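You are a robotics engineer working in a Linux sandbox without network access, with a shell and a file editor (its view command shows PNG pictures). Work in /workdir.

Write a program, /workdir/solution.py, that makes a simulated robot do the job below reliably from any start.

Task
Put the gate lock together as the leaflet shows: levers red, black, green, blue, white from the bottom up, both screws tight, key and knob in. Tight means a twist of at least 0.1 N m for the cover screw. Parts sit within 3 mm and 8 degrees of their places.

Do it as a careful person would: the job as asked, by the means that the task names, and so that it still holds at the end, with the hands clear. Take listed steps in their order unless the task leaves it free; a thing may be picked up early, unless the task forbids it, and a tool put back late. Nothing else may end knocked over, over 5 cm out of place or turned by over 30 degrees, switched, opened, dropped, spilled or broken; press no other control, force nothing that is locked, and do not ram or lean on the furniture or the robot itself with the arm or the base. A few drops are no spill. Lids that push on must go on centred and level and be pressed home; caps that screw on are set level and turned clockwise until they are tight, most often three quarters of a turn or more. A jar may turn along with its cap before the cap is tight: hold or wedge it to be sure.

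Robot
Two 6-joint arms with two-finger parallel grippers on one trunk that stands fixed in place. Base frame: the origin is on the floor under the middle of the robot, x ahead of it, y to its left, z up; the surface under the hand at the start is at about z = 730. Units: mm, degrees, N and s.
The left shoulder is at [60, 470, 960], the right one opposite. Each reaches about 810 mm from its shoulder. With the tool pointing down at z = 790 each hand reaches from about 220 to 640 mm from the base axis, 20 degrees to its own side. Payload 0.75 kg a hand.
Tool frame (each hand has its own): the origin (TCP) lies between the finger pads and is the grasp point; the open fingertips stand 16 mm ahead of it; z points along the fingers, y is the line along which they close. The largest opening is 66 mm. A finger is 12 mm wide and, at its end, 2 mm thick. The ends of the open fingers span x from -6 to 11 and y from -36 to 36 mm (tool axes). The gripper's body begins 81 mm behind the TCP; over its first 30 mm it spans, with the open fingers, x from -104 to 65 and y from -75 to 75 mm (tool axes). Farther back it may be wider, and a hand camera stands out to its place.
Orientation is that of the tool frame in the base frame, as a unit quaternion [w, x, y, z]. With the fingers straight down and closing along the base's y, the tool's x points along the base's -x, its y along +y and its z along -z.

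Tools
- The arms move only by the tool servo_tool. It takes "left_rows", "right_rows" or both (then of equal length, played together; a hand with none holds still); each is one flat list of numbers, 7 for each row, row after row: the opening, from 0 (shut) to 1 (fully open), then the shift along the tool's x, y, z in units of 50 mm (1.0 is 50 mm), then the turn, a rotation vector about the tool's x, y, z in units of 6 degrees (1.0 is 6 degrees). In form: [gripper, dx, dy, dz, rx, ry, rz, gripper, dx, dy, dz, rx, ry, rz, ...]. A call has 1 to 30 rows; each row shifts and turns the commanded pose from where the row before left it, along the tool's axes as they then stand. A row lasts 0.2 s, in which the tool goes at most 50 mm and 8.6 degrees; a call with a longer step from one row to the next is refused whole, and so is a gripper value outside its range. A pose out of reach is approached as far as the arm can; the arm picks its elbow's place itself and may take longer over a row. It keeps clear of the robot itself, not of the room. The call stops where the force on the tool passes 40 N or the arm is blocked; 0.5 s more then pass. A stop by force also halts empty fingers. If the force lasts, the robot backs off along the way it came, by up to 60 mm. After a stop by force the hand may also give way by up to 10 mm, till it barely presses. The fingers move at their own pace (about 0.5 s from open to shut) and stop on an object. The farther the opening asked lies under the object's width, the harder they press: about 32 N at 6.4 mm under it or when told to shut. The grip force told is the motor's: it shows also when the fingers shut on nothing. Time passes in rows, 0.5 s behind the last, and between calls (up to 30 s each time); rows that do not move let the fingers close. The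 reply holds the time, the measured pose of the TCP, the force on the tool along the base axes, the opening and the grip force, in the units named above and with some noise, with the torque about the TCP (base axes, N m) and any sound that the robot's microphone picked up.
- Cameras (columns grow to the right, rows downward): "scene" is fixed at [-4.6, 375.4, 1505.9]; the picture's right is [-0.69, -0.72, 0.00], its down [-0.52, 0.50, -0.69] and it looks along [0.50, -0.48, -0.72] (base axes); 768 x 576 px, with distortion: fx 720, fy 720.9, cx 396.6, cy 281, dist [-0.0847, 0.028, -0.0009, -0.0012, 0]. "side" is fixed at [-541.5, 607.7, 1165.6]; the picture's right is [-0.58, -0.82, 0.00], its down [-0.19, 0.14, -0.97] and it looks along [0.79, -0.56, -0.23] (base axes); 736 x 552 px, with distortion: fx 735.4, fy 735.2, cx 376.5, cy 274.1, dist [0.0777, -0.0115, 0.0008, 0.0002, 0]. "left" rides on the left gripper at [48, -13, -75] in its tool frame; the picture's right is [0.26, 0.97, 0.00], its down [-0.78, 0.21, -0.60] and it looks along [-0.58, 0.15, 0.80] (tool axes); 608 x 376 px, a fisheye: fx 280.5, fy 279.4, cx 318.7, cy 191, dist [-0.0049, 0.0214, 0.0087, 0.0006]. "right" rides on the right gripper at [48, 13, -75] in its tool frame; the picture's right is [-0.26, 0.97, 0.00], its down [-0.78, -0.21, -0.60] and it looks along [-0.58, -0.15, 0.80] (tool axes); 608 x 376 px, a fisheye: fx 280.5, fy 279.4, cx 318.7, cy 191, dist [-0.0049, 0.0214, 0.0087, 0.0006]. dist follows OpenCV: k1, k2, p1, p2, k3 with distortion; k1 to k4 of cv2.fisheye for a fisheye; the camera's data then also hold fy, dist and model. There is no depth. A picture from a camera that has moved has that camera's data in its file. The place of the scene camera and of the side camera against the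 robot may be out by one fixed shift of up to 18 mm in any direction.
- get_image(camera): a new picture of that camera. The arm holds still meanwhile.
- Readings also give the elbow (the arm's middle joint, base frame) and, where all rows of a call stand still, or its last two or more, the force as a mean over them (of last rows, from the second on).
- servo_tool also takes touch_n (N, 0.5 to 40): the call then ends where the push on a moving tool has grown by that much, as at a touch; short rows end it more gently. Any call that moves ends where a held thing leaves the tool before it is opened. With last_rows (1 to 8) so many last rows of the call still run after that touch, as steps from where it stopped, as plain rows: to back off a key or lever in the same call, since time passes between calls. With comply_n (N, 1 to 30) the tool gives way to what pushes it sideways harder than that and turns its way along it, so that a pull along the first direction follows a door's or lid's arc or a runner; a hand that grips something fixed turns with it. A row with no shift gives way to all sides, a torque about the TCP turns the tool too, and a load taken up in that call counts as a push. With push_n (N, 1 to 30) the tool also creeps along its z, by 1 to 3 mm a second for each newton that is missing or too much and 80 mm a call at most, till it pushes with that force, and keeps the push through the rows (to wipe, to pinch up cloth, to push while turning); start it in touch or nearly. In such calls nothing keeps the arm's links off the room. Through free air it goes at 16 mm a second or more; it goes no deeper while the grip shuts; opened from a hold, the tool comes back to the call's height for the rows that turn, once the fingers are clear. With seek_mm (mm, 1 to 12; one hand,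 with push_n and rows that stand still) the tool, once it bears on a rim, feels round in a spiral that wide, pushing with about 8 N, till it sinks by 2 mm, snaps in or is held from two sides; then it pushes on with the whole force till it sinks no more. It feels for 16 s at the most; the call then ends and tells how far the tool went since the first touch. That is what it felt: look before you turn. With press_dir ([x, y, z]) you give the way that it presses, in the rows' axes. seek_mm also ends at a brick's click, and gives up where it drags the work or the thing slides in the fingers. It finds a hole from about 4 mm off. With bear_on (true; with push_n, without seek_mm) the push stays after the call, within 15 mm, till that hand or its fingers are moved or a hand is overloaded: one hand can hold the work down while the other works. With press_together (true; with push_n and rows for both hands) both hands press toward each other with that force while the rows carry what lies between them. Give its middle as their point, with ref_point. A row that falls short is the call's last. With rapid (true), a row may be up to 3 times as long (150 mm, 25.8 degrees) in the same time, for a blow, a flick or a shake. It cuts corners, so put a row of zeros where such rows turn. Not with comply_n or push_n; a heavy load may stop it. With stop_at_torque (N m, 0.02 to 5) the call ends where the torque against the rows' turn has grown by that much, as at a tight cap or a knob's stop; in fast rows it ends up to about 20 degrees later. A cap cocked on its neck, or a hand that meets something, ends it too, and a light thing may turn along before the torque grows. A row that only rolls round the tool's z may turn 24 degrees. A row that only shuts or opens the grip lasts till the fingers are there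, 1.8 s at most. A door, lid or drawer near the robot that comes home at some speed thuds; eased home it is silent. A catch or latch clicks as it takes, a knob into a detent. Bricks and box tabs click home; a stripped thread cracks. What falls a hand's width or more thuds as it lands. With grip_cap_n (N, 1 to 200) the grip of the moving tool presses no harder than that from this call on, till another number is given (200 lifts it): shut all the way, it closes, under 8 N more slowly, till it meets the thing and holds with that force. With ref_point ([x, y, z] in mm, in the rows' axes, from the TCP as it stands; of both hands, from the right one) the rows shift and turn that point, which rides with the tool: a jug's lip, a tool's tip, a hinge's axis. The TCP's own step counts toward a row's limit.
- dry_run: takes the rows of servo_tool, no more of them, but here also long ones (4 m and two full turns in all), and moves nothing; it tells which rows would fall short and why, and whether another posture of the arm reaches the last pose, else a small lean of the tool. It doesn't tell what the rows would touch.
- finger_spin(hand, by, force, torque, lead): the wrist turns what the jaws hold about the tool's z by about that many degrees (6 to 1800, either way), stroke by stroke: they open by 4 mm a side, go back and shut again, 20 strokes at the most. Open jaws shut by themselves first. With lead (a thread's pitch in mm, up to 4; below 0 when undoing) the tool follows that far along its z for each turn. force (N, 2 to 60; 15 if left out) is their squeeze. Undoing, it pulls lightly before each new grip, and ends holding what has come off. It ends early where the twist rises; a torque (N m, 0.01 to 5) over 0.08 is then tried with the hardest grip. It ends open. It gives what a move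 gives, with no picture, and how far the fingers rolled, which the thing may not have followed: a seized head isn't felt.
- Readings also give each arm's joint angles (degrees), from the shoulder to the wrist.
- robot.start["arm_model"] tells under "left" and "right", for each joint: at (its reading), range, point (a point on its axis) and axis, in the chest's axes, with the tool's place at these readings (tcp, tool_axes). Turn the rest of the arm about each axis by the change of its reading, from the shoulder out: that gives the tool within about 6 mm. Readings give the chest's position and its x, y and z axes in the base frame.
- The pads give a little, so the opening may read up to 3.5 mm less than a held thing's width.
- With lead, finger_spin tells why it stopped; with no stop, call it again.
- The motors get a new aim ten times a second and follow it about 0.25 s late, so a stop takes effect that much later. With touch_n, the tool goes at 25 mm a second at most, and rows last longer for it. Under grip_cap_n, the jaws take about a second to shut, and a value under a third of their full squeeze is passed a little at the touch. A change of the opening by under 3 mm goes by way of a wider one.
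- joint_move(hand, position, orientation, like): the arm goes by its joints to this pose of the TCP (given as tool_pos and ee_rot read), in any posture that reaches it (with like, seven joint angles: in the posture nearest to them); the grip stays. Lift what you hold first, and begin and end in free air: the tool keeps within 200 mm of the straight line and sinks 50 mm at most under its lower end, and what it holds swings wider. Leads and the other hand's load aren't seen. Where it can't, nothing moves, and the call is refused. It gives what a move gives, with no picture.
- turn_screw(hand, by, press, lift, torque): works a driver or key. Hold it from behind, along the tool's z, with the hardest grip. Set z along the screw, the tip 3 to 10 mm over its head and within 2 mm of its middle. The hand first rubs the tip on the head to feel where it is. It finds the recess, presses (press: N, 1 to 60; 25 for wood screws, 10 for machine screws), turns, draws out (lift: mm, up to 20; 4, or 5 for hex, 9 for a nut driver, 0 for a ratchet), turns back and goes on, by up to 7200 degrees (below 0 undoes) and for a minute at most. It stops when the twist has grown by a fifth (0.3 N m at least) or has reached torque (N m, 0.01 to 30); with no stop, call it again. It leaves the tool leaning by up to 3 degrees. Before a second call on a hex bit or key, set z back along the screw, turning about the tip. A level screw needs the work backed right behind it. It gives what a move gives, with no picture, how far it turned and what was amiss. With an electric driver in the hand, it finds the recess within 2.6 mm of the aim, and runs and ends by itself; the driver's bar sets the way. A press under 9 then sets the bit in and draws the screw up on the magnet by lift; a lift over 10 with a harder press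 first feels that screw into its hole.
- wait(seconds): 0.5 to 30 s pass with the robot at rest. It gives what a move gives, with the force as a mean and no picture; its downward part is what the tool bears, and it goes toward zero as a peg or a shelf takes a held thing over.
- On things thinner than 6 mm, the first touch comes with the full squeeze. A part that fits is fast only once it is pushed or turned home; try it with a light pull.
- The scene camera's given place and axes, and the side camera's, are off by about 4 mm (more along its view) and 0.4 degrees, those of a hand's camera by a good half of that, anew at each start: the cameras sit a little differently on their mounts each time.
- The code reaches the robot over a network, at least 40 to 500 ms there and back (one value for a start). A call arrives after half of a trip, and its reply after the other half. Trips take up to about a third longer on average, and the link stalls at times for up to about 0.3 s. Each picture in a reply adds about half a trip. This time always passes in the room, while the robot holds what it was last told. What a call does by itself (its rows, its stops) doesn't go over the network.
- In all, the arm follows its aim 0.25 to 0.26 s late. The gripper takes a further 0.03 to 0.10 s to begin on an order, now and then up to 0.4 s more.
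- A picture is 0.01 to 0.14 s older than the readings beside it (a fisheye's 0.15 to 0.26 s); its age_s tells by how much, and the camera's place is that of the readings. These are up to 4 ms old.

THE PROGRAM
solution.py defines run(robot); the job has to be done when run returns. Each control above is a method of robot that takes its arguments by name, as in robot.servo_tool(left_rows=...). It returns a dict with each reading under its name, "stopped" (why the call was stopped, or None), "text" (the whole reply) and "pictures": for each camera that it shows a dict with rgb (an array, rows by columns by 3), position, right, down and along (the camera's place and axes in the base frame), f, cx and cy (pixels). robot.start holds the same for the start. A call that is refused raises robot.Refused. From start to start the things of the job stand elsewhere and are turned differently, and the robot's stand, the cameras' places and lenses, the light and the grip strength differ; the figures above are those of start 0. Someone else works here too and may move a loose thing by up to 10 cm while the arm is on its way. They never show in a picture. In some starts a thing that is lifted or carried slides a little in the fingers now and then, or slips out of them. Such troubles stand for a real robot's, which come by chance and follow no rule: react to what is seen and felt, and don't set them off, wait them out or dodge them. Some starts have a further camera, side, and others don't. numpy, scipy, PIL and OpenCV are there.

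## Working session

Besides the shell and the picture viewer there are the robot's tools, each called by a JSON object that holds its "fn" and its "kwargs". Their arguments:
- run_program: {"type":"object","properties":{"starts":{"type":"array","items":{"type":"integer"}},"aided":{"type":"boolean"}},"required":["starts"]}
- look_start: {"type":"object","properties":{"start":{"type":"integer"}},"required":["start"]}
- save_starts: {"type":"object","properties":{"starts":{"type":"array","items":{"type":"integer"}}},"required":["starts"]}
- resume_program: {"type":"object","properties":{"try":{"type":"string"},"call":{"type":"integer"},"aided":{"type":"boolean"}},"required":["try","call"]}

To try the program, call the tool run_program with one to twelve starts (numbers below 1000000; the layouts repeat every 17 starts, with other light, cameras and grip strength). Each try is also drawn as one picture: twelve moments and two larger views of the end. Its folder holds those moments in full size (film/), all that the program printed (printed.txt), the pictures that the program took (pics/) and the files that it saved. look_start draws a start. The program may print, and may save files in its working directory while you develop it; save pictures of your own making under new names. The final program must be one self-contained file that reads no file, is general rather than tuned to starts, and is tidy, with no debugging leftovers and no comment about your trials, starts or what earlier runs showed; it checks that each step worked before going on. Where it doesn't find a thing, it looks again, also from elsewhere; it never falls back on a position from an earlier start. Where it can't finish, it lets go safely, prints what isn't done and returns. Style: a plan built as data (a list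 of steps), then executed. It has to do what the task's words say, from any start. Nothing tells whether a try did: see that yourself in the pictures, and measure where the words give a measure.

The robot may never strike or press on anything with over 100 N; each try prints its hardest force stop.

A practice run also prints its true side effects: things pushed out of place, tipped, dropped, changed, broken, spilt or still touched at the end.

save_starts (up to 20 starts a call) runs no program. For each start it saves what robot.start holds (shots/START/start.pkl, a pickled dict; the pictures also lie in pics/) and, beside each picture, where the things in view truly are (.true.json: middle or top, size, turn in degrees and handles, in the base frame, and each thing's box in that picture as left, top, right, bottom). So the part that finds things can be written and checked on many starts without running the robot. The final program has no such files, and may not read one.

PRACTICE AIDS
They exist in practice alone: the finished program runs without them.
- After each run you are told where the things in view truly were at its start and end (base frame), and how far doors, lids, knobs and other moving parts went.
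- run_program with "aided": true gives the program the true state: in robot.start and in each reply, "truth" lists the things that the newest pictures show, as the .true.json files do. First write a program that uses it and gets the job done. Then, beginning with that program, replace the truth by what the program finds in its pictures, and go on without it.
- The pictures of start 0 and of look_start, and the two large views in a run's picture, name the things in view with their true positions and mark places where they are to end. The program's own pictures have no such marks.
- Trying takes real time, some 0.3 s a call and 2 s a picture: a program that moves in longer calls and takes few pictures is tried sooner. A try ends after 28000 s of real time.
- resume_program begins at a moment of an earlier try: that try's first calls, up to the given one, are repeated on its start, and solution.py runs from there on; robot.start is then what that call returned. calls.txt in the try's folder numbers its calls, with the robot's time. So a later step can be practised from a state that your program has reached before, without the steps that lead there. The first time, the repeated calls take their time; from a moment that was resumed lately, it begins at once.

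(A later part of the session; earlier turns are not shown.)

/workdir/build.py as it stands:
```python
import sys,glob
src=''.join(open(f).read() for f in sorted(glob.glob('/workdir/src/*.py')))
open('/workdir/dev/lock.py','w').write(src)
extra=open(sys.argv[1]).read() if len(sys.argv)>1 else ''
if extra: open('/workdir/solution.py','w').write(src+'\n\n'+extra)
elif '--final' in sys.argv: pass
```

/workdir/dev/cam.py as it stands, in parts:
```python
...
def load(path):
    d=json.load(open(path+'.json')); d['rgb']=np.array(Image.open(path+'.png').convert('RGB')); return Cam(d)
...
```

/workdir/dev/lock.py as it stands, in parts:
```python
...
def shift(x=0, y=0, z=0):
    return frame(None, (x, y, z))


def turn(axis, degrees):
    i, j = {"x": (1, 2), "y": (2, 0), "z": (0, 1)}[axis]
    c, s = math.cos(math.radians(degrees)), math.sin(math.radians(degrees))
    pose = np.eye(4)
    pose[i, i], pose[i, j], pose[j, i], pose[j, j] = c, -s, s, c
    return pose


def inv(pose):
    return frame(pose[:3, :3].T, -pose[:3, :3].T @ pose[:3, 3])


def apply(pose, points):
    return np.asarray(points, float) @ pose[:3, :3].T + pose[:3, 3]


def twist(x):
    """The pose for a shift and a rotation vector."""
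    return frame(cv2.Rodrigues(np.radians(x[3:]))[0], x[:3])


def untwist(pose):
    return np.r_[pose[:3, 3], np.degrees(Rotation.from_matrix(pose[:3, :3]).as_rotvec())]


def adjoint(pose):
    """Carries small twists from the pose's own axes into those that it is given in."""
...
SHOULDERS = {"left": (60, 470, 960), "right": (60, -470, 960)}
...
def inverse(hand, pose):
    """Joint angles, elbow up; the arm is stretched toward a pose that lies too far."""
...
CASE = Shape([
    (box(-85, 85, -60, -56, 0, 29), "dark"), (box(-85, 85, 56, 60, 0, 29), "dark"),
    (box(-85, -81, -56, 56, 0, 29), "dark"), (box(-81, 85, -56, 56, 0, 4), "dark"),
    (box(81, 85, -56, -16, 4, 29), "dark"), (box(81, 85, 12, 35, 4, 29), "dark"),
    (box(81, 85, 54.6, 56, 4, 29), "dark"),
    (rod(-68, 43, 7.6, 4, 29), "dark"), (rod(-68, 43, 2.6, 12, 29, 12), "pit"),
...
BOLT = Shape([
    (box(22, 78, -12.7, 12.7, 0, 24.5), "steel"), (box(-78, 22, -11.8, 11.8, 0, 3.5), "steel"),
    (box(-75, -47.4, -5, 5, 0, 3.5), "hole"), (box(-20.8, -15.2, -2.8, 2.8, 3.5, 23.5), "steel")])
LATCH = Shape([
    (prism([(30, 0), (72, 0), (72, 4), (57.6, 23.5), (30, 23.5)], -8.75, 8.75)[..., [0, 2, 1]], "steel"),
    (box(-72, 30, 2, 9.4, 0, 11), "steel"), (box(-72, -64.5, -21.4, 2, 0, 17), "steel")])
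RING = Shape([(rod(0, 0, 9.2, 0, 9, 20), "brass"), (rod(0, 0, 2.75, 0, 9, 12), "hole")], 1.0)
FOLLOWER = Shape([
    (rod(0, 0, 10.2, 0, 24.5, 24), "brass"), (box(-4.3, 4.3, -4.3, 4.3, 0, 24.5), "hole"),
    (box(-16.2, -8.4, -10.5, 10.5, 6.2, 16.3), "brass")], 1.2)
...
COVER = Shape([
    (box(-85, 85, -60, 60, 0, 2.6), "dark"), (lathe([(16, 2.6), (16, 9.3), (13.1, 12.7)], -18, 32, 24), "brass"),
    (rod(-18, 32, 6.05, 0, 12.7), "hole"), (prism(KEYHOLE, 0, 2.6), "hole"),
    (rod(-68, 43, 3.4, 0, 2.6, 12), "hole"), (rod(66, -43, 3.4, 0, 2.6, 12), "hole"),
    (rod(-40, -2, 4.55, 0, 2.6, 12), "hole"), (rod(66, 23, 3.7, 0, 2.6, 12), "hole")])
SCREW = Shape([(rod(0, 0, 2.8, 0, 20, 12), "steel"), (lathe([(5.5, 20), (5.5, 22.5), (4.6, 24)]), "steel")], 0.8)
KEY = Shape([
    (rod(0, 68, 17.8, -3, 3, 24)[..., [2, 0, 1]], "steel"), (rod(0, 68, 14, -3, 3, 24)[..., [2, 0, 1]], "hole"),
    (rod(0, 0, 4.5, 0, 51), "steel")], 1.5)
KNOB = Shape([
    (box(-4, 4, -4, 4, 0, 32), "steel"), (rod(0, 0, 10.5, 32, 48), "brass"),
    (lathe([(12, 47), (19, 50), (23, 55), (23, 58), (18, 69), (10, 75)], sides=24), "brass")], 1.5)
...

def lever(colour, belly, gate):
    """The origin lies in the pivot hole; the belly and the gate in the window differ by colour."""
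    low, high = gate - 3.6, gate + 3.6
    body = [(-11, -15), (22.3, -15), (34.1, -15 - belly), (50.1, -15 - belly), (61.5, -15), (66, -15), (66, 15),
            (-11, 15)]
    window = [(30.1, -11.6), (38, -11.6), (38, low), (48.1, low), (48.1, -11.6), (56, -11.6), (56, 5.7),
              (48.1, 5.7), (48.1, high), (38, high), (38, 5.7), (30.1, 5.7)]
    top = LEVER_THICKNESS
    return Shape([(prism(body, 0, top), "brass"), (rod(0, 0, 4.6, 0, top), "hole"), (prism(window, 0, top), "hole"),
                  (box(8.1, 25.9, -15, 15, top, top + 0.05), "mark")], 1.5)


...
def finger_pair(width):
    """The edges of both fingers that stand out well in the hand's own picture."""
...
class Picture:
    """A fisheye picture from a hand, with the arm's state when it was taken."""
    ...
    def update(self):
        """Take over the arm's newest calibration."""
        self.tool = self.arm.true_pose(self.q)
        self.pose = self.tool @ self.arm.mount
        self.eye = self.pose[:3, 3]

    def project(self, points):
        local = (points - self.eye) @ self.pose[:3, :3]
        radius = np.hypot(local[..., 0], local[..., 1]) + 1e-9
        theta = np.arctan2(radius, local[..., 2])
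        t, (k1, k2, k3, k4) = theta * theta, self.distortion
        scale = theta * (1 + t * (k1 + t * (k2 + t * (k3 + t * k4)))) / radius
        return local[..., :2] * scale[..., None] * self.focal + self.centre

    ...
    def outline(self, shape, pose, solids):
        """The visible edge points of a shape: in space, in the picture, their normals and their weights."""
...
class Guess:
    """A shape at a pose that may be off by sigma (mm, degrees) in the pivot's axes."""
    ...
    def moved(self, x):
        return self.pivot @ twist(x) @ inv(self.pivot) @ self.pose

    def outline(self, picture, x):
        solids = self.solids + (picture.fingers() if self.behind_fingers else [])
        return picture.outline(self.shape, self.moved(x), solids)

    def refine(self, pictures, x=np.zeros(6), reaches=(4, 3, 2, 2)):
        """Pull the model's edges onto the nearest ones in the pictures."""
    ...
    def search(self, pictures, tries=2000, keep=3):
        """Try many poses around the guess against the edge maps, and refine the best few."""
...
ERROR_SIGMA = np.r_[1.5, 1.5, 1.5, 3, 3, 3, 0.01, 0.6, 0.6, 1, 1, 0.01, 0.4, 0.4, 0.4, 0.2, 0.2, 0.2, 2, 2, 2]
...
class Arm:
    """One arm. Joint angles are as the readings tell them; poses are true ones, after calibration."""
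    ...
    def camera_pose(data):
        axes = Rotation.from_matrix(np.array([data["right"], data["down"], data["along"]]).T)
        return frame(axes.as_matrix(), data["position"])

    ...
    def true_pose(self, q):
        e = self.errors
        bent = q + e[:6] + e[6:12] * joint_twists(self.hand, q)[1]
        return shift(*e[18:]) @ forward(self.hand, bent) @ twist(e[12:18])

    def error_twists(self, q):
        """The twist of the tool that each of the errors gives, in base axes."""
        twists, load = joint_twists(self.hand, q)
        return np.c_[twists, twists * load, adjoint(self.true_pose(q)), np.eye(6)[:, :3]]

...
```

```bash
cd /workdir; cat > dev/data.py <<'EOF'
import pickle,glob,json,numpy as np,cv2
def survey(s):
    f=[g for g in sorted(glob.glob(f'/workdir/runs/01[1-4]_start{s}/log.pkl'))][-1]
    return pickle.load(open(f,'rb'))
def things(t): return t['things'] if isinstance(t,dict) else t
def truth(d):
    T={}
    for t in [d['start'].get('truth')]+[e['truth'] for e in d['log']]:
        if t is None: continue
        for x in things(t):
            k=x['name']
            if k=='cover screw':
                k=next((n for n in ('cover screw','cover screw2') if n not in T or np.linalg.norm(np.array(T[n]['centre'])-x['centre'])<5))
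            T.setdefault(k,x)
    return T
def grid(ims,cols,name='/workdir/m1.png'):
    h=max(i.shape[0] for i in ims); w=max(i.shape[1] for i in ims); rows=-(-len(ims)//cols)
    M=np.zeros((rows*h,cols*w,3),np.uint8)
    for k,i in enumerate(ims): M[k//cols*h:k//cols*h+i.shape[0],k%cols*w:k%cols*w+i.shape[1]]=i
    cv2.imwrite(name,M[...,::-1])
EOF
cd dev; python3 -c "
from data import *
for s in range(17):
    d=survey(s); T=truth(d)
    print(s,len(T),[(k,v['centre'],v['size'],v['yaw']) for k,v in T.items() if not any(w in k for w in ('lock','bolt','brass','latch','gate key','cover screw','driver','lever rest')) or 'block' in k])
d=survey(0); grid([e['data']['rgb'] for e in d['log']],3)
"
```

```text
0 19 [('cover rest', [550.0, -357.0, 737.0], [104.0, 90.0, 14.0], -88.0), ('key block', [617.0, -138.0, 745.0], [200.0, 54.0, 30.0], -80.0)]
1 19 [('screw block', [525.0, 80.0, 738.0], [60.0, 90.0, 16.0], -90.0), ('cover rest', [516.0, -306.0, 737.0], [104.0, 90.0, 14.0], -88.0)]
2 19 [('key block', [575.0, -230.0, 745.0], [200.0, 54.0, 30.0], -90.0), ('cover rest', [563.0, -483.0, 737.0], [104.0, 90.0, 14.0], -90.0)]
3 19 [('key block', [542.0, -224.0, 745.0], [200.0, 54.0, 30.0], -79.0), ('cover rest', [515.0, -442.0, 737.0], [104.0, 90.0, 14.0], -110.0)]
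4 19 [('screw block', [575.0, 130.0, 738.0], [60.0, 90.0, 16.0], -90.0), ('cover rest', [552.0, -271.0, 737.0], [104.0, 90.0, 14.0], -95.0)]
5 19 [('cover rest', [484.0, -369.0, 737.0], [104.0, 90.0, 14.0], -79.0), ('key block', [523.0, -114.0, 745.0], [200.0, 54.0, 30.0], -93.0)]
6 19 [('screw block', [575.0, 80.0, 738.0], [60.0, 90.0, 16.0], -90.0), ('cover rest', [547.0, -268.0, 737.0], [104.0, 90.0, 14.0], -89.0)]
7 19 [('cover rest', [585.0, -355.0, 737.0], [104.0, 90.0, 14.0], -102.0), ('key block', [603.0, -83.0, 745.0], [200.0, 54.0, 30.0], -84.0)]
8 18 [('key block', [603.0, -131.0, 745.0], [200.0, 54.0, 30.0], -92.0)]
9 19 [('key block', [594.0, -195.0, 745.0], [200.0, 54.0, 30.0], -99.0), ('cover rest', [561.0, -435.0, 737.0], [104.0, 90.0, 14.0], -83.0)]
10 19 [('key block', [504.0, -169.0, 745.0], [200.0, 54.0, 30.0], -86.0), ('cover rest', [520.0, -389.0, 737.0], [104.0, 90.0, 14.0], -88.0)]
11 20 [('screw block', [525.0, 30.0, 738.0], [60.0, 90.0, 16.0], -90.0), ('key block', [525.0, -130.0, 745.0], [200.0, 54.0, 30.0], -90.0), ('cover rest', [472.0, -359.0, 737.0], [104.0, 90.0, 14.0], -92.0)]
12 19 [('cover rest', [574.0, -319.0, 737.0], [104.0, 90.0, 14.0], -109.0), ('key block', [574.0, -114.0, 745.0], [200.0, 54.0, 30.0], -82.0)]
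13 19 [('screw block', [575.0, 80.0, 738.0], [60.0, 90.0, 16.0], -90.0), ('cover rest', [559.0, -315.0, 737.0], [104.0, 90.0, 14.0], -86.0)]
14 19 [('key block', [548.0, -140.0, 745.0], [200.0, 54.0, 30.0], -93.0), ('cover rest', [556.0, -350.0, 737.0], [104.0, 90.0, 14.0], -81.0)]
15 18 [('cover rest', [518.0, -309.0, 737.0], [104.0, 90.0, 14.0], -72.0)]
16 19 [('cover rest', [564.0, -429.0, 737.0], [104.0, 90.0, 14.0], -89.0), ('key block', [599.0, -183.0, 745.0], [200.0, 54.0, 30.0], -91.0)]
```

View /workdir/m1.png

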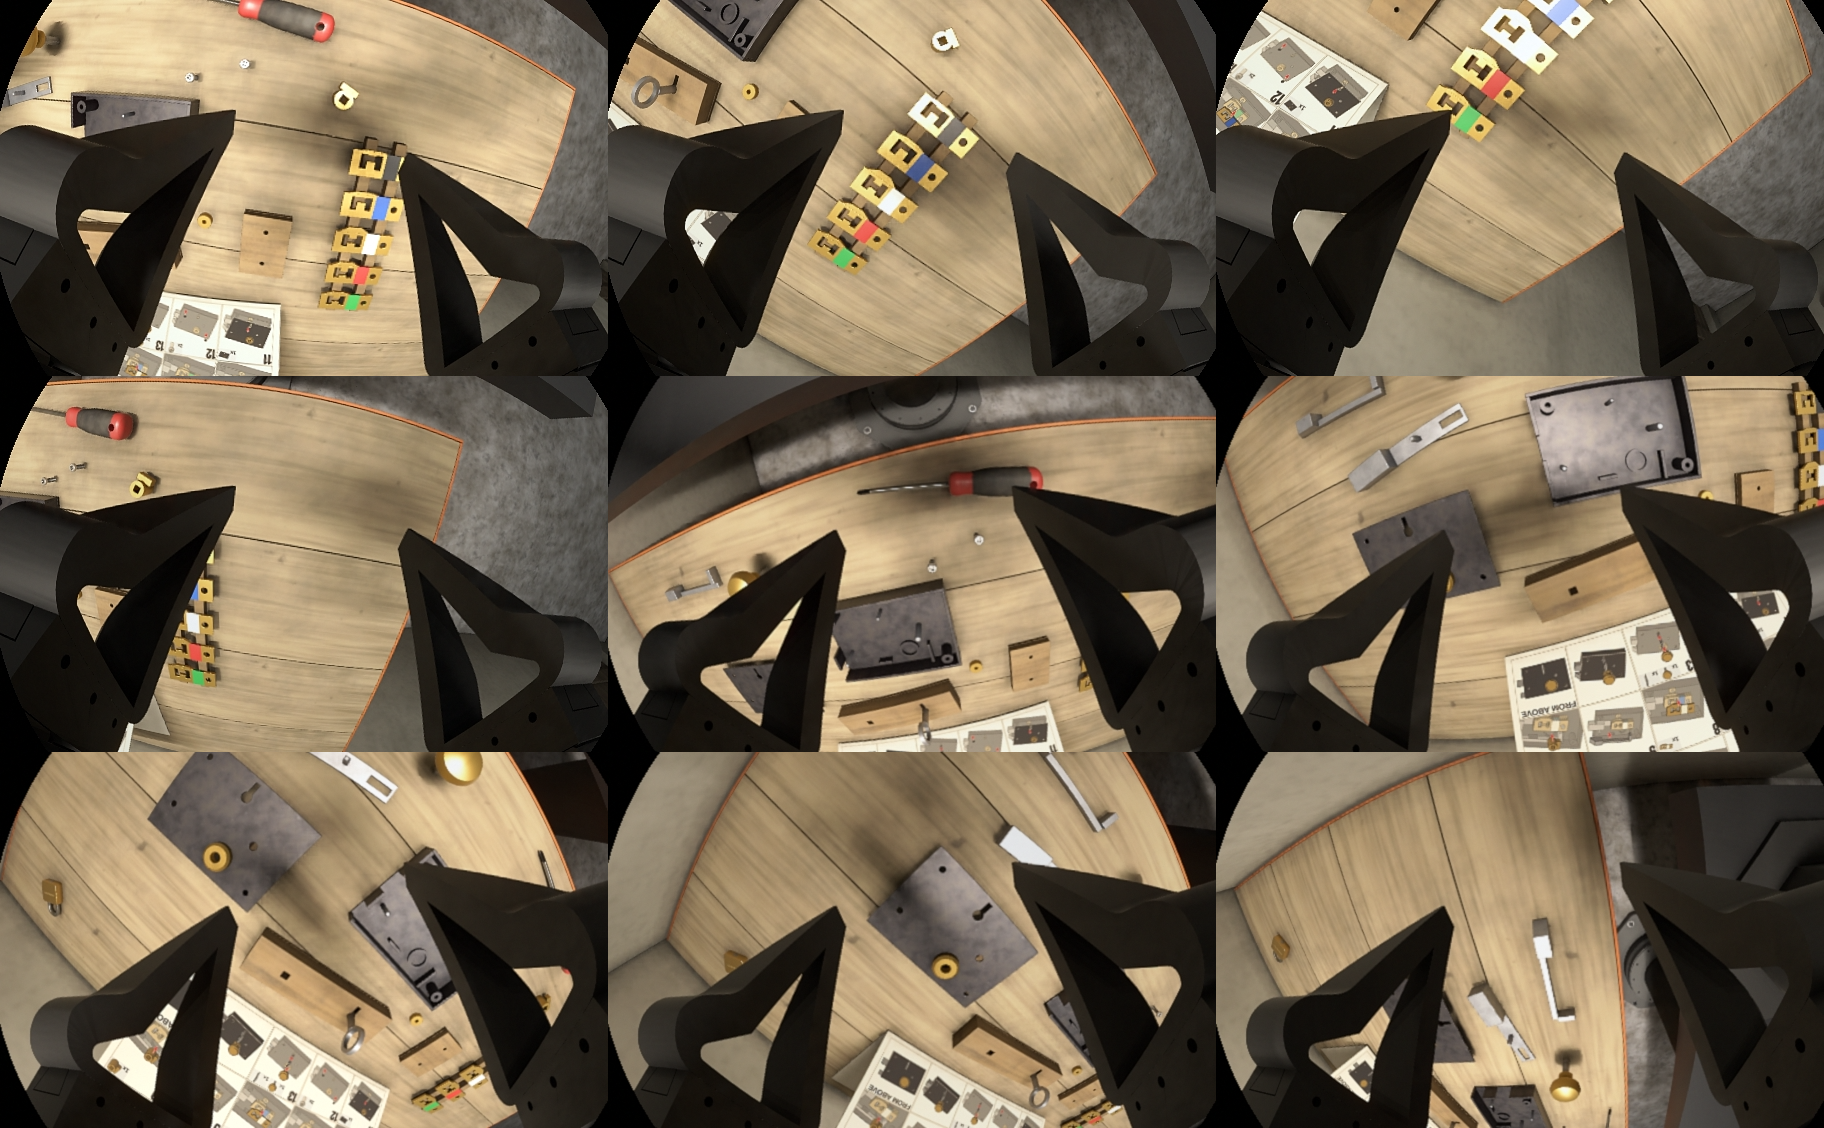

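```bash
cd /workdir; cat > src/55_calibration.py <<'EOF'


# ---------------------------------------------------------------- calibration

UNEXPLAINED = np.array([0.3, 0.3, 0.3, 0.2, 0.2, 0.2])   # what the arm's model leaves over, at the tool


def seat_camera(arm, pictures):
    """Find where the camera sits on the hand, from the fingers in its pictures."""
    fingers, shifts = finger_pair(pictures[0].width), []
    for picture in pictures:
        guess = Guess(fingers, picture.tool, picture.pose, (2, 2, 3, 0.2, 0.2, 0.2), behind_fingers=False)
        fit = guess.refine([picture], reaches=(16, 12, 8, 5, 3, 2, 2))
        shifts.append((fit.score, untwist(inv(fit.pose) @ picture.pose @ inv(arm.given_mount))))
    best = max(score for score, _ in shifts)
    arm.mount = twist(np.median([x for score, x in shifts if score > 0.85 * best], 0)) @ arm.given_mount
    return shifts


@dataclass(eq=False)
class Landmark:
    """A thing while it lies level at a known height and isn't moved."""
    pose: np.ndarray


class Calibration:
    """Least squares over all sightings of landmarks, for the arms' errors and the landmarks' places."""

    def __init__(self, arms):
        self.arms, self.sightings = list(arms), []
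        self.covariance = np.diag(np.tile(ERROR_SIGMA, len(self.arms)) ** 2)

    def columns(self, arm):
        return np.arange(len(ERROR_SIGMA)) + self.arms.index(arm) * len(ERROR_SIGMA)

    def doubt(self, picture, pose):
        """How far off a thing at this pose may seem in the picture, in its own axes."""
        slopes = adjoint(inv(pose)) @ picture.arm.error_twists(picture.q)
        columns = self.columns(picture.arm)
        return np.sqrt(np.diag(slopes @ self.covariance[np.ix_(columns, columns)] @ slopes.T)
                       + adjoint(inv(pose) @ picture.tool) ** 2 @ UNEXPLAINED**2)

    def add(self, picture, landmark, fit):
        seen, information = inv(picture.tool) @ fit.pose, fit.information / 4
        carry = adjoint(seen)
        slack = carry.T @ np.diag(UNEXPLAINED**-2) @ carry
        weight = information - information @ np.linalg.solve(information + slack, information)
        self.sightings.append((picture.arm, picture.q, landmark, seen, weight))

    def solve(self, rounds=2):
        landmarks = list(dict.fromkeys(sighting[2] for sighting in self.sightings))
        count, level = len(self.covariance), [0, 1, 5]
        prior = np.r_[np.tile(ERROR_SIGMA, len(self.arms)) ** -2, np.full(3 * len(landmarks), 1e-4)]
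        for _ in range(rounds):
            errors = np.concatenate([arm.errors for arm in self.arms] + [np.zeros(3 * len(landmarks))])
            rows = []
            for arm, q, landmark, seen, weight in self.sightings:
                back = inv(landmark.pose)
                rows.append((np.r_[self.columns(arm), count + 3 * landmarks.index(landmark) + np.arange(3)],
                             np.c_[adjoint(back) @ arm.error_twists(q), -np.eye(6)[:, level]],
                             untwist(back @ arm.true_pose(q) @ seen), weight))
            step = None
            for _ in range(4):
                normal, gradient = np.diag(prior), prior * errors
                for columns, slopes, misfit, weight in rows:
                    left = np.zeros(6) if step is None else misfit + slopes @ step[columns]
                    weighted = slopes.T @ weight / (1 + left @ weight @ left / 12)
                    normal[np.ix_(columns, columns)] += weighted @ slopes
                    gradient[columns] += weighted @ misfit
                step = -np.linalg.solve(normal, gradient)
            for arm in self.arms:
                arm.errors = arm.errors + step[self.columns(arm)]
            for landmark, (x, y, yaw) in zip(landmarks, step[count:].reshape(-1, 3)):
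                landmark.pose = landmark.pose @ shift(x, y) @ turn("z", yaw)
        self.covariance = np.linalg.inv(normal)[:count, :count]
EOF
sed -i 's/^def lever(colour, belly, gate):/def lever(belly, gate):/' src/25_models.py
python3 build.py; cat > dev/util.py <<'EOF'
from lock import *
from data import *
import time
np.set_printoptions(precision=2,suppress=True,linewidth=200)
LV={'red':(5.9,-2),'black':(1.4,-7),'green':(4.4,-4),'blue':(2.8,-8),'white':(7.3,-3)}
LVS={c:lever(*p) for c,p in LV.items()}
def truth_poses(T):
    out={}
    M={'lock case':('case',CASE,(0,0)),'dead bolt':('bolt',BOLT,(0,0)),'bevelled latch':('latch',LATCH,(0,-6)),'brass ward ring':('ring',RING,(0,0)),
       'brass follower':('follower',FOLLOWER,(-2.7,0)),'lock cover plate':('cover',COVER,(0,0)),'gate key':('key',KEY,(0,0)),'brass door knob':('knob',KNOB,(0,0)),
       'cover screw':('screw1',SCREW,(0,0)),'cover screw2':('screw2',SCREW,(0,0))}
    for c in LV: M[c+'-marked lock lever']=(c,LVS[c],(27.5,-LV[c][0]/2))
    for k,(n,sh,o) in M.items():
        if k in T:
            t=T[k]; z=t['foot_top_z'][0] if n!='cover' else t['centre'][2]-7
            out[n]=(sh,shift(*t['centre'][:2],z)@turn('z',t['yaw'])@shift(-o[0],-o[1]))
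    return out
class Rb: pass
def load(s):
    d=survey(s); rb=Rb(); rb.start=d['start']; A={h:Arm(rb,h) for h in SHOULDERS}
    P=[]
    for e in [dict(hand=h,data=rb.start['pictures'][h],width=rb.start[h+'_width']) for h in A]+d['log']:
        a=A[e['hand']]; a.q=inverse(a.hand,a.camera_pose(e['data'])@inv(a.given_mount)); a.width=e['width']; P.append(Picture(a,e['data']))
    return A,P,truth(d)
def draw(pic,items,scale=1,crop=None,fingers=True):
    im=cv2.resize(pic.rgb,None,fx=scale,fy=scale,interpolation=cv2.INTER_CUBIC)
    for k,it in enumerate(items):
        sh,T=it[:2]; col=it[2] if len(it)>2 else (0,255,0)
        for u in pic.outline(sh,T,pic.fingers() if fingers else [])[1]:
            x,y=np.round((u+.5)*scale-.5).astype(int); im[y:y+1+(scale>2),x:x+1+(scale>2)]=col
    if crop is not None:
        c,r=crop; x,y=(np.array(c)*scale).astype(int); r=int(r*scale)
        im=cv2.copyMakeBorder(im,r,r,r,r,cv2.BORDER_CONSTANT); x=int(np.clip(x,0,im.shape[1]-2*r)); y=int(np.clip(y,0,im.shape[0]-2*r)); im=im[y:y+2*r,x:x+2*r]
    return im
EOF
cd dev; cat > c1.py <<'EOF'
from util import *
for s in (0,1,2,5):
    A,P,T=load(s)
    for h,a in A.items():
        t=time.process_time(); sh=seat_camera(a,[p for p in P if p.arm is a])
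        print(s,h,round(time.process_time()-t,2),[round(x[0],2) for x in sh],np.median([x[1] for x in sh],0),np.std([x[1] for x in sh],0))
EOF
python3 c1.py
```

```text
0 left 0.25 [np.float64(0.76), np.float64(0.73), np.float64(0.75), np.float64(0.76), np.float64(0.8)] [ 0.25 -0.6  -1.63 -0.07  0.11 -0.09] [0.02 0.01 0.05 0.01 0.03 0.01]
0 right 0.26 [np.float64(0.74), np.float64(0.77), np.float64(0.73), np.float64(0.71), np.float64(0.74), np.float64(0.68)] [ 0.27  0.71  0.27 -0.12  0.07  0.19] [0.01 0.01 0.08 0.02 0.01 0.03]
1 left 0.22 [np.float64(0.67), np.float64(0.66), np.float64(0.7), np.float64(0.75), np.float64(0.7)] [-0.46 -1.6  -1.89 -0.14 -0.19 -0.31] [0.02 0.02 0.04 0.02 0.05 0.02]
1 right 0.32 [np.float64(0.77), np.float64(0.79), np.float64(0.7), np.float64(0.75), np.float64(0.8), np.float64(0.72)] [ 0.36 -1.04 -1.54  0.01 -0.1  -0.07] [0.01 0.01 0.01 0.01 0.01 0.02]
2 left 0.23 [np.float64(0.74), np.float64(0.76), np.float64(0.76), np.float64(0.8), np.float64(0.81)] [ 0.6  -1.91 -1.57 -0.05  0.06 -0.26] [0.01 0.01 0.03 0.01 0.02 0.01]
2 right 0.21 [np.float64(0.75), np.float64(0.77), np.float64(0.72), np.float64(0.71), np.float64(0.76), np.float64(0.65)] [-3.33  0.37  2.95  0.    0.21  0.29] [0.02 0.03 0.09 0.03 0.04 0.03]
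5 left 0.2 [np.float64(0.79), np.float64(0.73), np.float64(0.75), np.float64(0.79), np.float64(0.76)] [-2.87  1.8   1.33 -0.26 -0.02 -0.06] [0.01 0.01 0.02 0.01 0.02 0.  ]
5 right 0.23 [np.float64(0.76), np.float64(0.74), np.float64(0.71), np.float64(0.79), np.float64(0.8), np.float64(0.75)] [-0.89  1.73 -2.16  0.09 -0.04  0.01] [0.   0.01 0.04 0.01 0.01 0.02]
```

```bash
cd /workdir/dev; cat > c2.py <<'EOF'
from util import *
import sys
def calibrate(s,verbose=False):
    A,P,T=load(s); TP=truth_poses(T)
    for a in A.values(): seat_camera(a,[p for p in P if p.arm is a])
    for p in P: p.update()
    cal=Calibration(A.values()); LM={n:Landmark(TP[n][1]) for n in ('case','bolt','latch','red','black','green','blue','white')}
    for rnd in range(2):
        cal.sightings=[]; rep=[]
        for n,lm in LM.items():
            for k,p in enumerate(P):
                sh=TP[n][0]; g=Guess(sh,lm.pose,lm.pose,np.hypot(cal.doubt(p,lm.pose),[1,1,.2,.2,.2,1]))
                if g.outline(p,np.zeros(6))[3].sum()<150: continue
                f=g.search([p]); rep.append((n,k,f.score,f.support))
                if f.score>0.45:
                    cal.add(p,lm,f); cal.solve(1)
                    for q in P: q.update()
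    if verbose: print(' '.join(f'{n}{k}:{a:.2f}/{b:.0f}' for n,k,a,b in rep))
    res=np.array([untwist(inv(l.pose)@a.true_pose(q)@seen) for a,q,l,seen,w in cal.sightings])
    chi=np.array([r@x[4]@r for r,x in zip(res,cal.sightings)])
    print(s,len(res),'chi',np.percentile(chi,[50,90,100]),'abs',np.array([untwist(inv(TP[n][1])@LM[n].pose)[[0,1,5]] for n in ('case','white','latch')]).ravel(),'doubt',cal.doubt(P[2],LM['white'].pose))
    return A,P,T,TP,LM,cal
if __name__=='__main__':
    out={}
    for s in range(17):
        t=time.process_time(); A,P,T,TP,LM,cal=calibrate(s,s<2); 
        out[s]=({h:(a.errors,a.mount) for h,a in A.items()},{n:l.pose for n,l in LM.items()})
    print(time.process_time()-t)
    pickle.dump(out,open('cal.pkl','wb'))
EOF
OMP_NUM_THREADS=1 python3 c2.py
```

```text
case0:0.77/940 case1:0.73/1261 case2:0.77/507 case3:0.85/621 case6:0.66/1004 case7:0.76/1185 case8:0.68/762 case9:0.73/211 case10:0.53/415 bolt1:0.65/320 bolt2:0.74/139 bolt7:0.73/477 bolt8:0.81/318 bolt9:0.67/105 bolt10:0.68/310 latch1:0.73/253 latch6:0.76/218 latch7:0.86/347 latch9:0.91/334 latch10:0.74/316 red0:0.72/299 red2:0.71/296 red3:0.78/383 red4:0.88/484 red5:0.70/210 red8:0.64/154 red9:0.62/106 black0:0.88/470 black1:0.68/243 black2:0.84/325 black3:0.91/454 green0:0.64/240 green2:0.67/253 green3:0.74/331 green4:0.78/348 green5:0.71/245 green8:0.61/141 blue0:0.78/392 blue2:0.78/364 blue3:0.89/499 blue4:0.89/195 white0:0.75/348 white2:0.70/320 white3:0.79/423 white4:0.84/451 white5:0.69/145 white8:0.67/156
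0 47 chi [0.19 1.18 4.07] abs [-4.88  3.55  0.47 -5.94 -0.46  0.76 -2.39  7.16  0.64] doubt [2.62 2.11 0.94 0.27 0.23 0.29]
case0:0.55/810 case1:0.75/1245 case2:0.72/647 case3:0.66/321 case5:0.51/178 case6:0.73/1283 case7:0.72/759 case8:0.67/184 case10:0.48/241 bolt1:0.70/351 bolt2:0.69/147 bolt7:0.64/231 bolt8:0.73/332 bolt10:0.76/314 latch1:0.82/321 latch6:0.80/287 latch9:0.77/372 latch10:0.84/321 red0:0.75/329 red1:0.73/274 red2:0.76/365 red3:0.83/420 black0:0.84/207 black2:0.78/420 black3:0.71/352 black5:0.72/387 black6:0.79/357 green0:0.66/267 green2:0.71/355 green3:0.83/462 green4:0.86/216 blue0:0.73/349 blue1:0.80/328 blue2:0.78/433 blue3:0.75/396 blue5:0.69/299 blue6:0.76/251 white0:0.75/351 white1:0.76/307 white2:0.73/355 white3:0.79/432
1 41 chi [ 0.27  2.66 23.35] abs [-0.05 -1.15 -0.03  0.17 -2.16  0.08  0.75 -0.2   0.68] doubt [2.19 2.23 0.76 0.27 0.24 0.3 ]
2 46 chi [0.2  2.97 7.1 ] abs [ 1.83 -0.28 -0.6   1.52  2.5  -0.74  1.39 -0.99 -0.65] doubt [2.27 2.27 0.76 0.26 0.25 0.33]
3 43 chi [0.2  1.26 1.72] abs [-1.34 -0.78  0.38 -1.69 -2.96  0.08  0.6   3.63  0.54] doubt [2.16 2.37 0.66 0.26 0.26 0.34]
4 42 chi [ 0.23  3.56 39.36] abs [ 0.76 -1.1   0.18  0.4  -0.97  0.32  0.48  1.1  -0.27] doubt [2.15 2.19 0.79 0.27 0.24 0.29]
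5 37 chi [0.25 1.94 6.94] abs [-1.23 -0.07  0.79 -0.69 -1.96  0.02  0.76 -1.35  0.64] doubt [2.18 2.32 0.81 0.27 0.24 0.31]
6 42 chi [0.31 3.25 6.11] abs [-1.71  0.99  0.33 -1.08  1.35  0.38 -0.94  2.03  0.07] doubt [2.21 2.17 0.74 0.25 0.23 0.3 ]
7 47 chi [0.26 1.13 7.81] abs [-2.27  1.11  0.43 -3.21  0.3   0.54  1.22 -1.59  0.11] doubt [2.58 2.01 0.84 0.26 0.23 0.29]
8 46 chi [ 0.31  2.52 58.92] abs [ 3.38 -0.48 -0.05  3.02  3.39 -0.67  3.99 -1.11 -0.04] doubt [2.34 2.02 0.74 0.27 0.24 0.29]
9 40 chi [0.16 3.52 7.98] abs [-3.85  4.86  0.83 -3.91  1.76  0.61  4.99 -2.87  0.42] doubt [2.21 2.11 0.65 0.25 0.24 0.31]
10 45 chi [ 0.29  2.82 12.96] abs [ 1.74  0.37 -0.21  0.07 -1.29  0.66  2.12  0.91  0.01] doubt [2.39 1.91 0.75 0.25 0.23 0.29]
11 42 chi [0.34 2.12 9.6 ] abs [-0.55 -5.16  0.33  0.49 -6.96  0.28 -0.25  3.11  0.74] doubt [2.03 2.17 0.67 0.26 0.23 0.31]
12 44 chi [0.13 2.3  5.17] abs [-0.14 -1.44 -0.19 -0.72 -0.6  -0.36 -0.03 -1.08 -0.03] doubt [2.52 2.24 0.97 0.27 0.23 0.29]
13 46 chi [0.26 1.59 5.59] abs [ 7.47 -2.66 -0.73  6.27  6.19 -0.52  6.01 -1.27 -0.52] doubt [2.12 2.27 0.84 0.26 0.22 0.29]
14 45 chi [0.24 2.07 6.8 ] abs [ 4.69  1.69 -0.62  4.44  3.88 -0.82  3.71 -0.88 -0.51] doubt [2.24 2.06 0.73 0.25 0.22 0.29]
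15 47 chi [0.13 1.98 6.53] abs [ 8.06 -2.86 -0.71  5.71  6.53 -0.42 -7.4  -0.04 -0.32] doubt [2.04 2.37 0.86 0.26 0.22 0.29]
16 44 chi [0.21 1.95 6.39] abs [ 2.17  6.66  0.18  2.51  6.14 -0.38  0.26  6.78  0.31] doubt [2.3  1.98 0.65 0.25 0.24 0.3 ]
8.077663470999994
```

```bash
cd /workdir/dev; cat >> util.py <<'EOF'
def loadcal(s):
    A,P,T=load(s); C,L=pickle.load(open('/workdir/dev/cal.pkl','rb'))[s]; TP=truth_poses(T)
    for h,a in A.items(): a.errors,a.mount=C[h]
    for p in P: p.update()
    a=np.array([TP[n][1][:2,3] for n in L]); b=np.array([L[n][:2,3] for n in L])
    ca,cb=a.mean(0),b.mean(0); H=(a-ca).T@(b-cb); th=np.degrees(np.arctan2(H[0,1]-H[1,0],H[0,0]+H[1,1]))
    G=shift(*cb)@turn('z',th)@shift(*-ca)
    TP={n:(sh,L[n] if n in L else G@T0) for n,(sh,T0) in TP.items()}
    return A,P,T,TP,G
EOF
cat > c3.py <<'EOF'
from util import *
import sys
name=sys.argv[1]; r=int(sys.argv[2]); sc=int(sys.argv[3]); ims=[]
for s in range(17):
    A,P,T,TP,G=loadcal(s); sh,T0=TP[name]
    f=Guess(sh,T0,T0,(1.5,1.5,.3,.3,.3,1)).search(P); print(s,round(f.score,2),round(f.support),untwist(inv(T0)@f.pose))
    c=apply(f.pose,sh.middle)
    V=[(p.outline(sh,f.pose,p.fingers())[3].sum(),k) for k,p in enumerate(P)]
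    for _,k in sorted(V)[::-1][:2]:
        ims.append(draw(P[k],[(sh,f.pose)] if len(ims)%4<2 else [],sc,(P[k].project(c),r)))
grid(ims[:32],8)
EOF
OMP_NUM_THREADS=1 python3 c3.py key 38 3
```

```text
0 0.59 700 [ 0.7   0.   -0.19 -0.07 -0.04  0.19]
1 0.58 740 [ 0.13 -0.9   0.79  0.03  0.07 -0.49]
2 0.58 715 [ 0.   -0.14  0.48  0.1  -0.09 -0.22]
3 0.6 710 [-0.43 -0.3   0.11 -0.09 -0.01  0.66]
4 0.63 766 [ 0.18  0.31  0.07  0.02 -0.26  0.22]
5 0.6 708 [-0.72 -0.37 -0.16 -0.05 -0.16 -0.72]
6 0.6 621 [-0.37  0.11  0.09  0.03 -0.02  0.3 ]
7 0.63 748 [-0.32 -0.11  0.29  0.07 -0.21 -0.29]
8 0.62 697 [-0.32 -0.05  0.38  0.07  0.07 -0.25]
9 0.52 669 [-0.18  0.8   0.07  0.05 -0.14  0.86]
10 0.56 521 [-0.57  0.46 -0.55  0.17  0.15 -0.48]
11 0.47 527 [-0.38  0.69 -0.04  0.06  0.27  0.99]
12 0.61 696 [ 0.16 -0.21  0.39  0.06 -0.03 -0.61]
13 0.55 666 [ 0.49  0.07 -0.15 -0.18  0.05 -1.08]
14 0.62 654 [ 0.45 -0.24 -0.26 -0.07  0.1  -0.5 ]
15 0.58 598 [ 0.54 -0.6   0.14  0.    0.1   0.16]
16 0.58 648 [ 0.21 -0.43 -0.12 -0.    0.19  0.75]
```

View /workdir/m1.png

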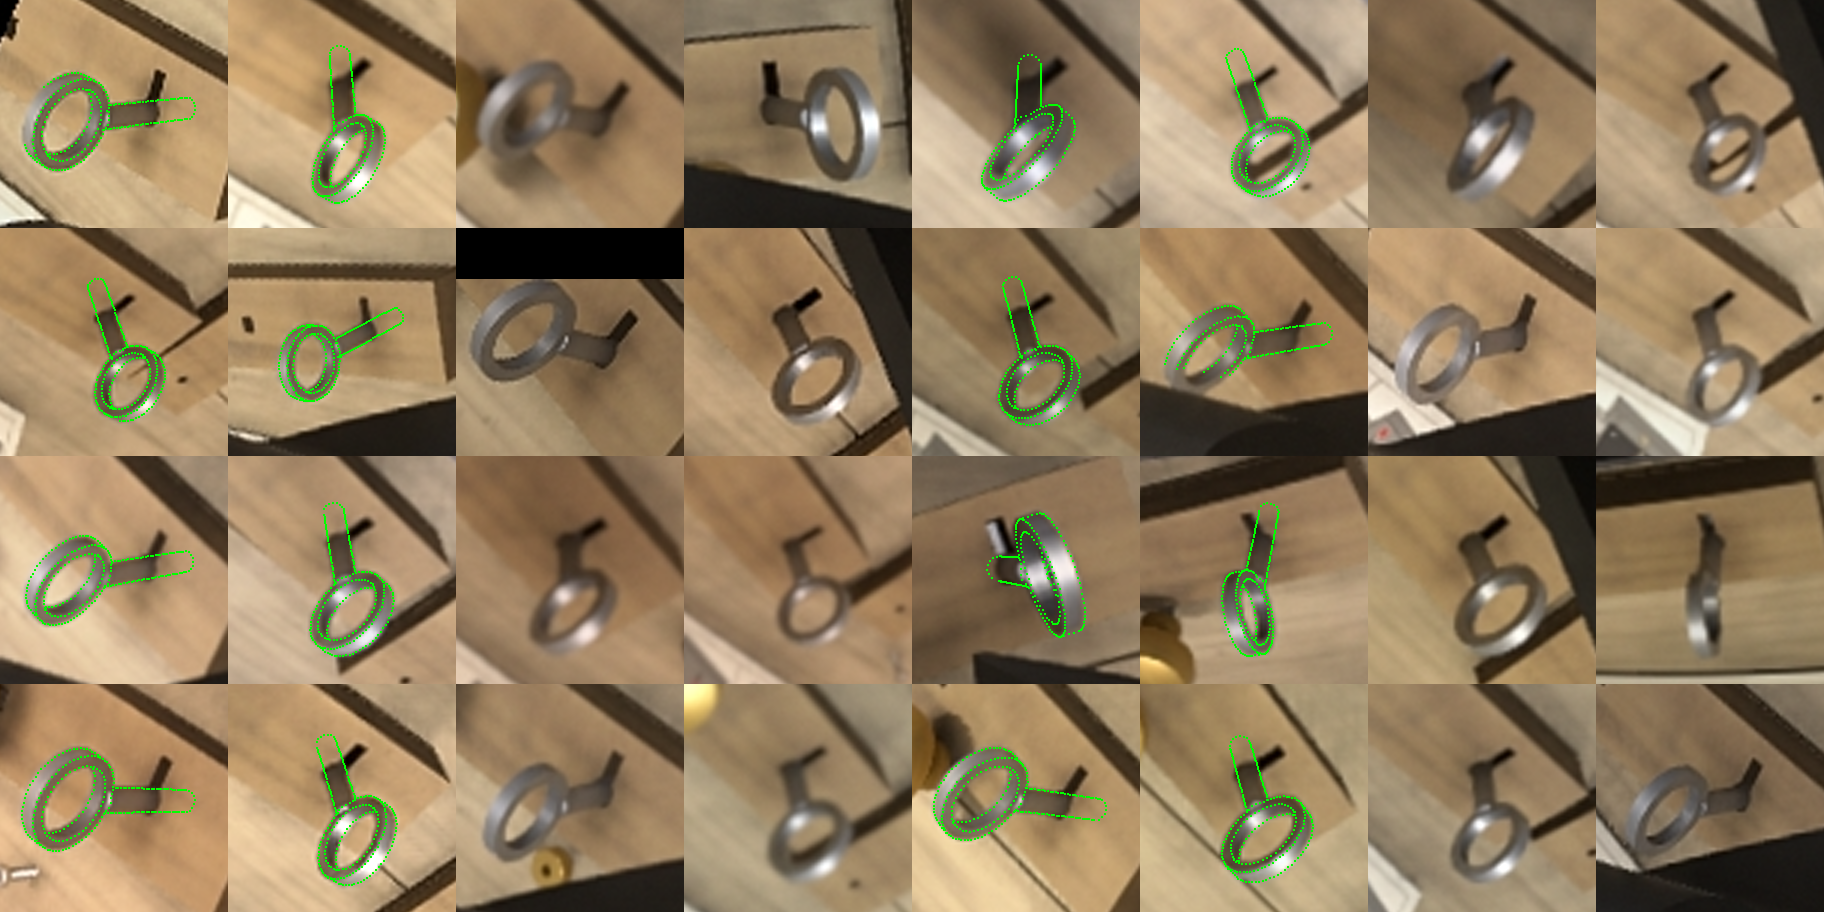

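```bash
cd /workdir/dev; OMP_NUM_THREADS=1 python3 c3.py knob 45 2 | cut -c1-20 | tr '\n' ';'; cp ../m1.png ../m2.png; OMP_NUM_THREADS=1 python3 c3.py screw1 16 5 | cut -c1-40 | tr '\n' ';'; python3 -c "
import cv2,numpy as np
a=cv2.imread('../m2.png');b=cv2.imread('../m1.png'); M=np.zeros((a.shape[0]+b.shape[0],a.shape[1],3),np.uint8); M[:a.shape[0]]=a; M[a.shape[0]:,:b.shape[1]]=b; cv2.imwrite('../m1.png',M)"
```

```text
0 0.43 297 [-0.11  0;1 0.37 401 [-1.33 -1;2 0.51 343 [0.81 0.3;3 0.5 405 [ 0.95  0.;4 0.55 760 [-0.59  1;5 0.52 674 [ 0.92 -1;6 0.48 478 [ 0.37 -0;7 0.38 374 [ 0.34 -0;8 0.55 455 [ 0.83 -0;9 0.44 428 [ 0.85 -0;10 0.44 498 [ 0.53 -;11 0.45 519 [0.69 0.;12 0.44 506 [-0.33  ;13 0.39 447 [ 0.45  ;14 0.37 467 [ 0.92 -;15 0.54 436 [-1.06  ;16 0.45 278 [ 0.54 -;0 0.59 153 [ 0.38 -0.16 -0.07 -0.05  0.0;1 0.52 63 [ 0.78 -0.11  0.08 -0.02  0.  ;2 0.59 194 [ 0.94 -0.77 -0.16 -0.02 -0. ;3 0.64 145 [ 0.52  0.09 -0.07 -0.03  0.0;4 0.62 155 [ 0.6  -0.23 -0.09  0.01  0.0;5 0.63 122 [ 0.14  0.15 -0.01  0.   -0.0;6 0.6 197 [ 0.02  0.14 -0.08  0.01  0.08;7 0.58 209 [-0.3  -0.16 -0.06  0.02  0.0;8 0.58 183 [ 0.4   0.41  0.18 -0.02  0.0;9 0.46 134 [ 0.52 -0.33  0.   -0.02 -0.0;10 0.6 157 [-0.21 -0.19 -0.07 -0.01 -0.0;11 0.6 108 [-0.33 -0.55 -0.02 -0.01  0.0;12 0.55 175 [ 0.14 -0.31 -0.14 -0.   -0.;13 0.54 173 [ 0.1   0.01  0.07 -0.01 -0.;14 0.5 154 [-0.75  0.4  -0.06 -0.02 -0.0;15 0.59 251 [-0.42 -0.02 -0.17 -0.06 -0.;16 0.53 124 [ 0.97  0.06 -0.13  0.02  0.;
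```

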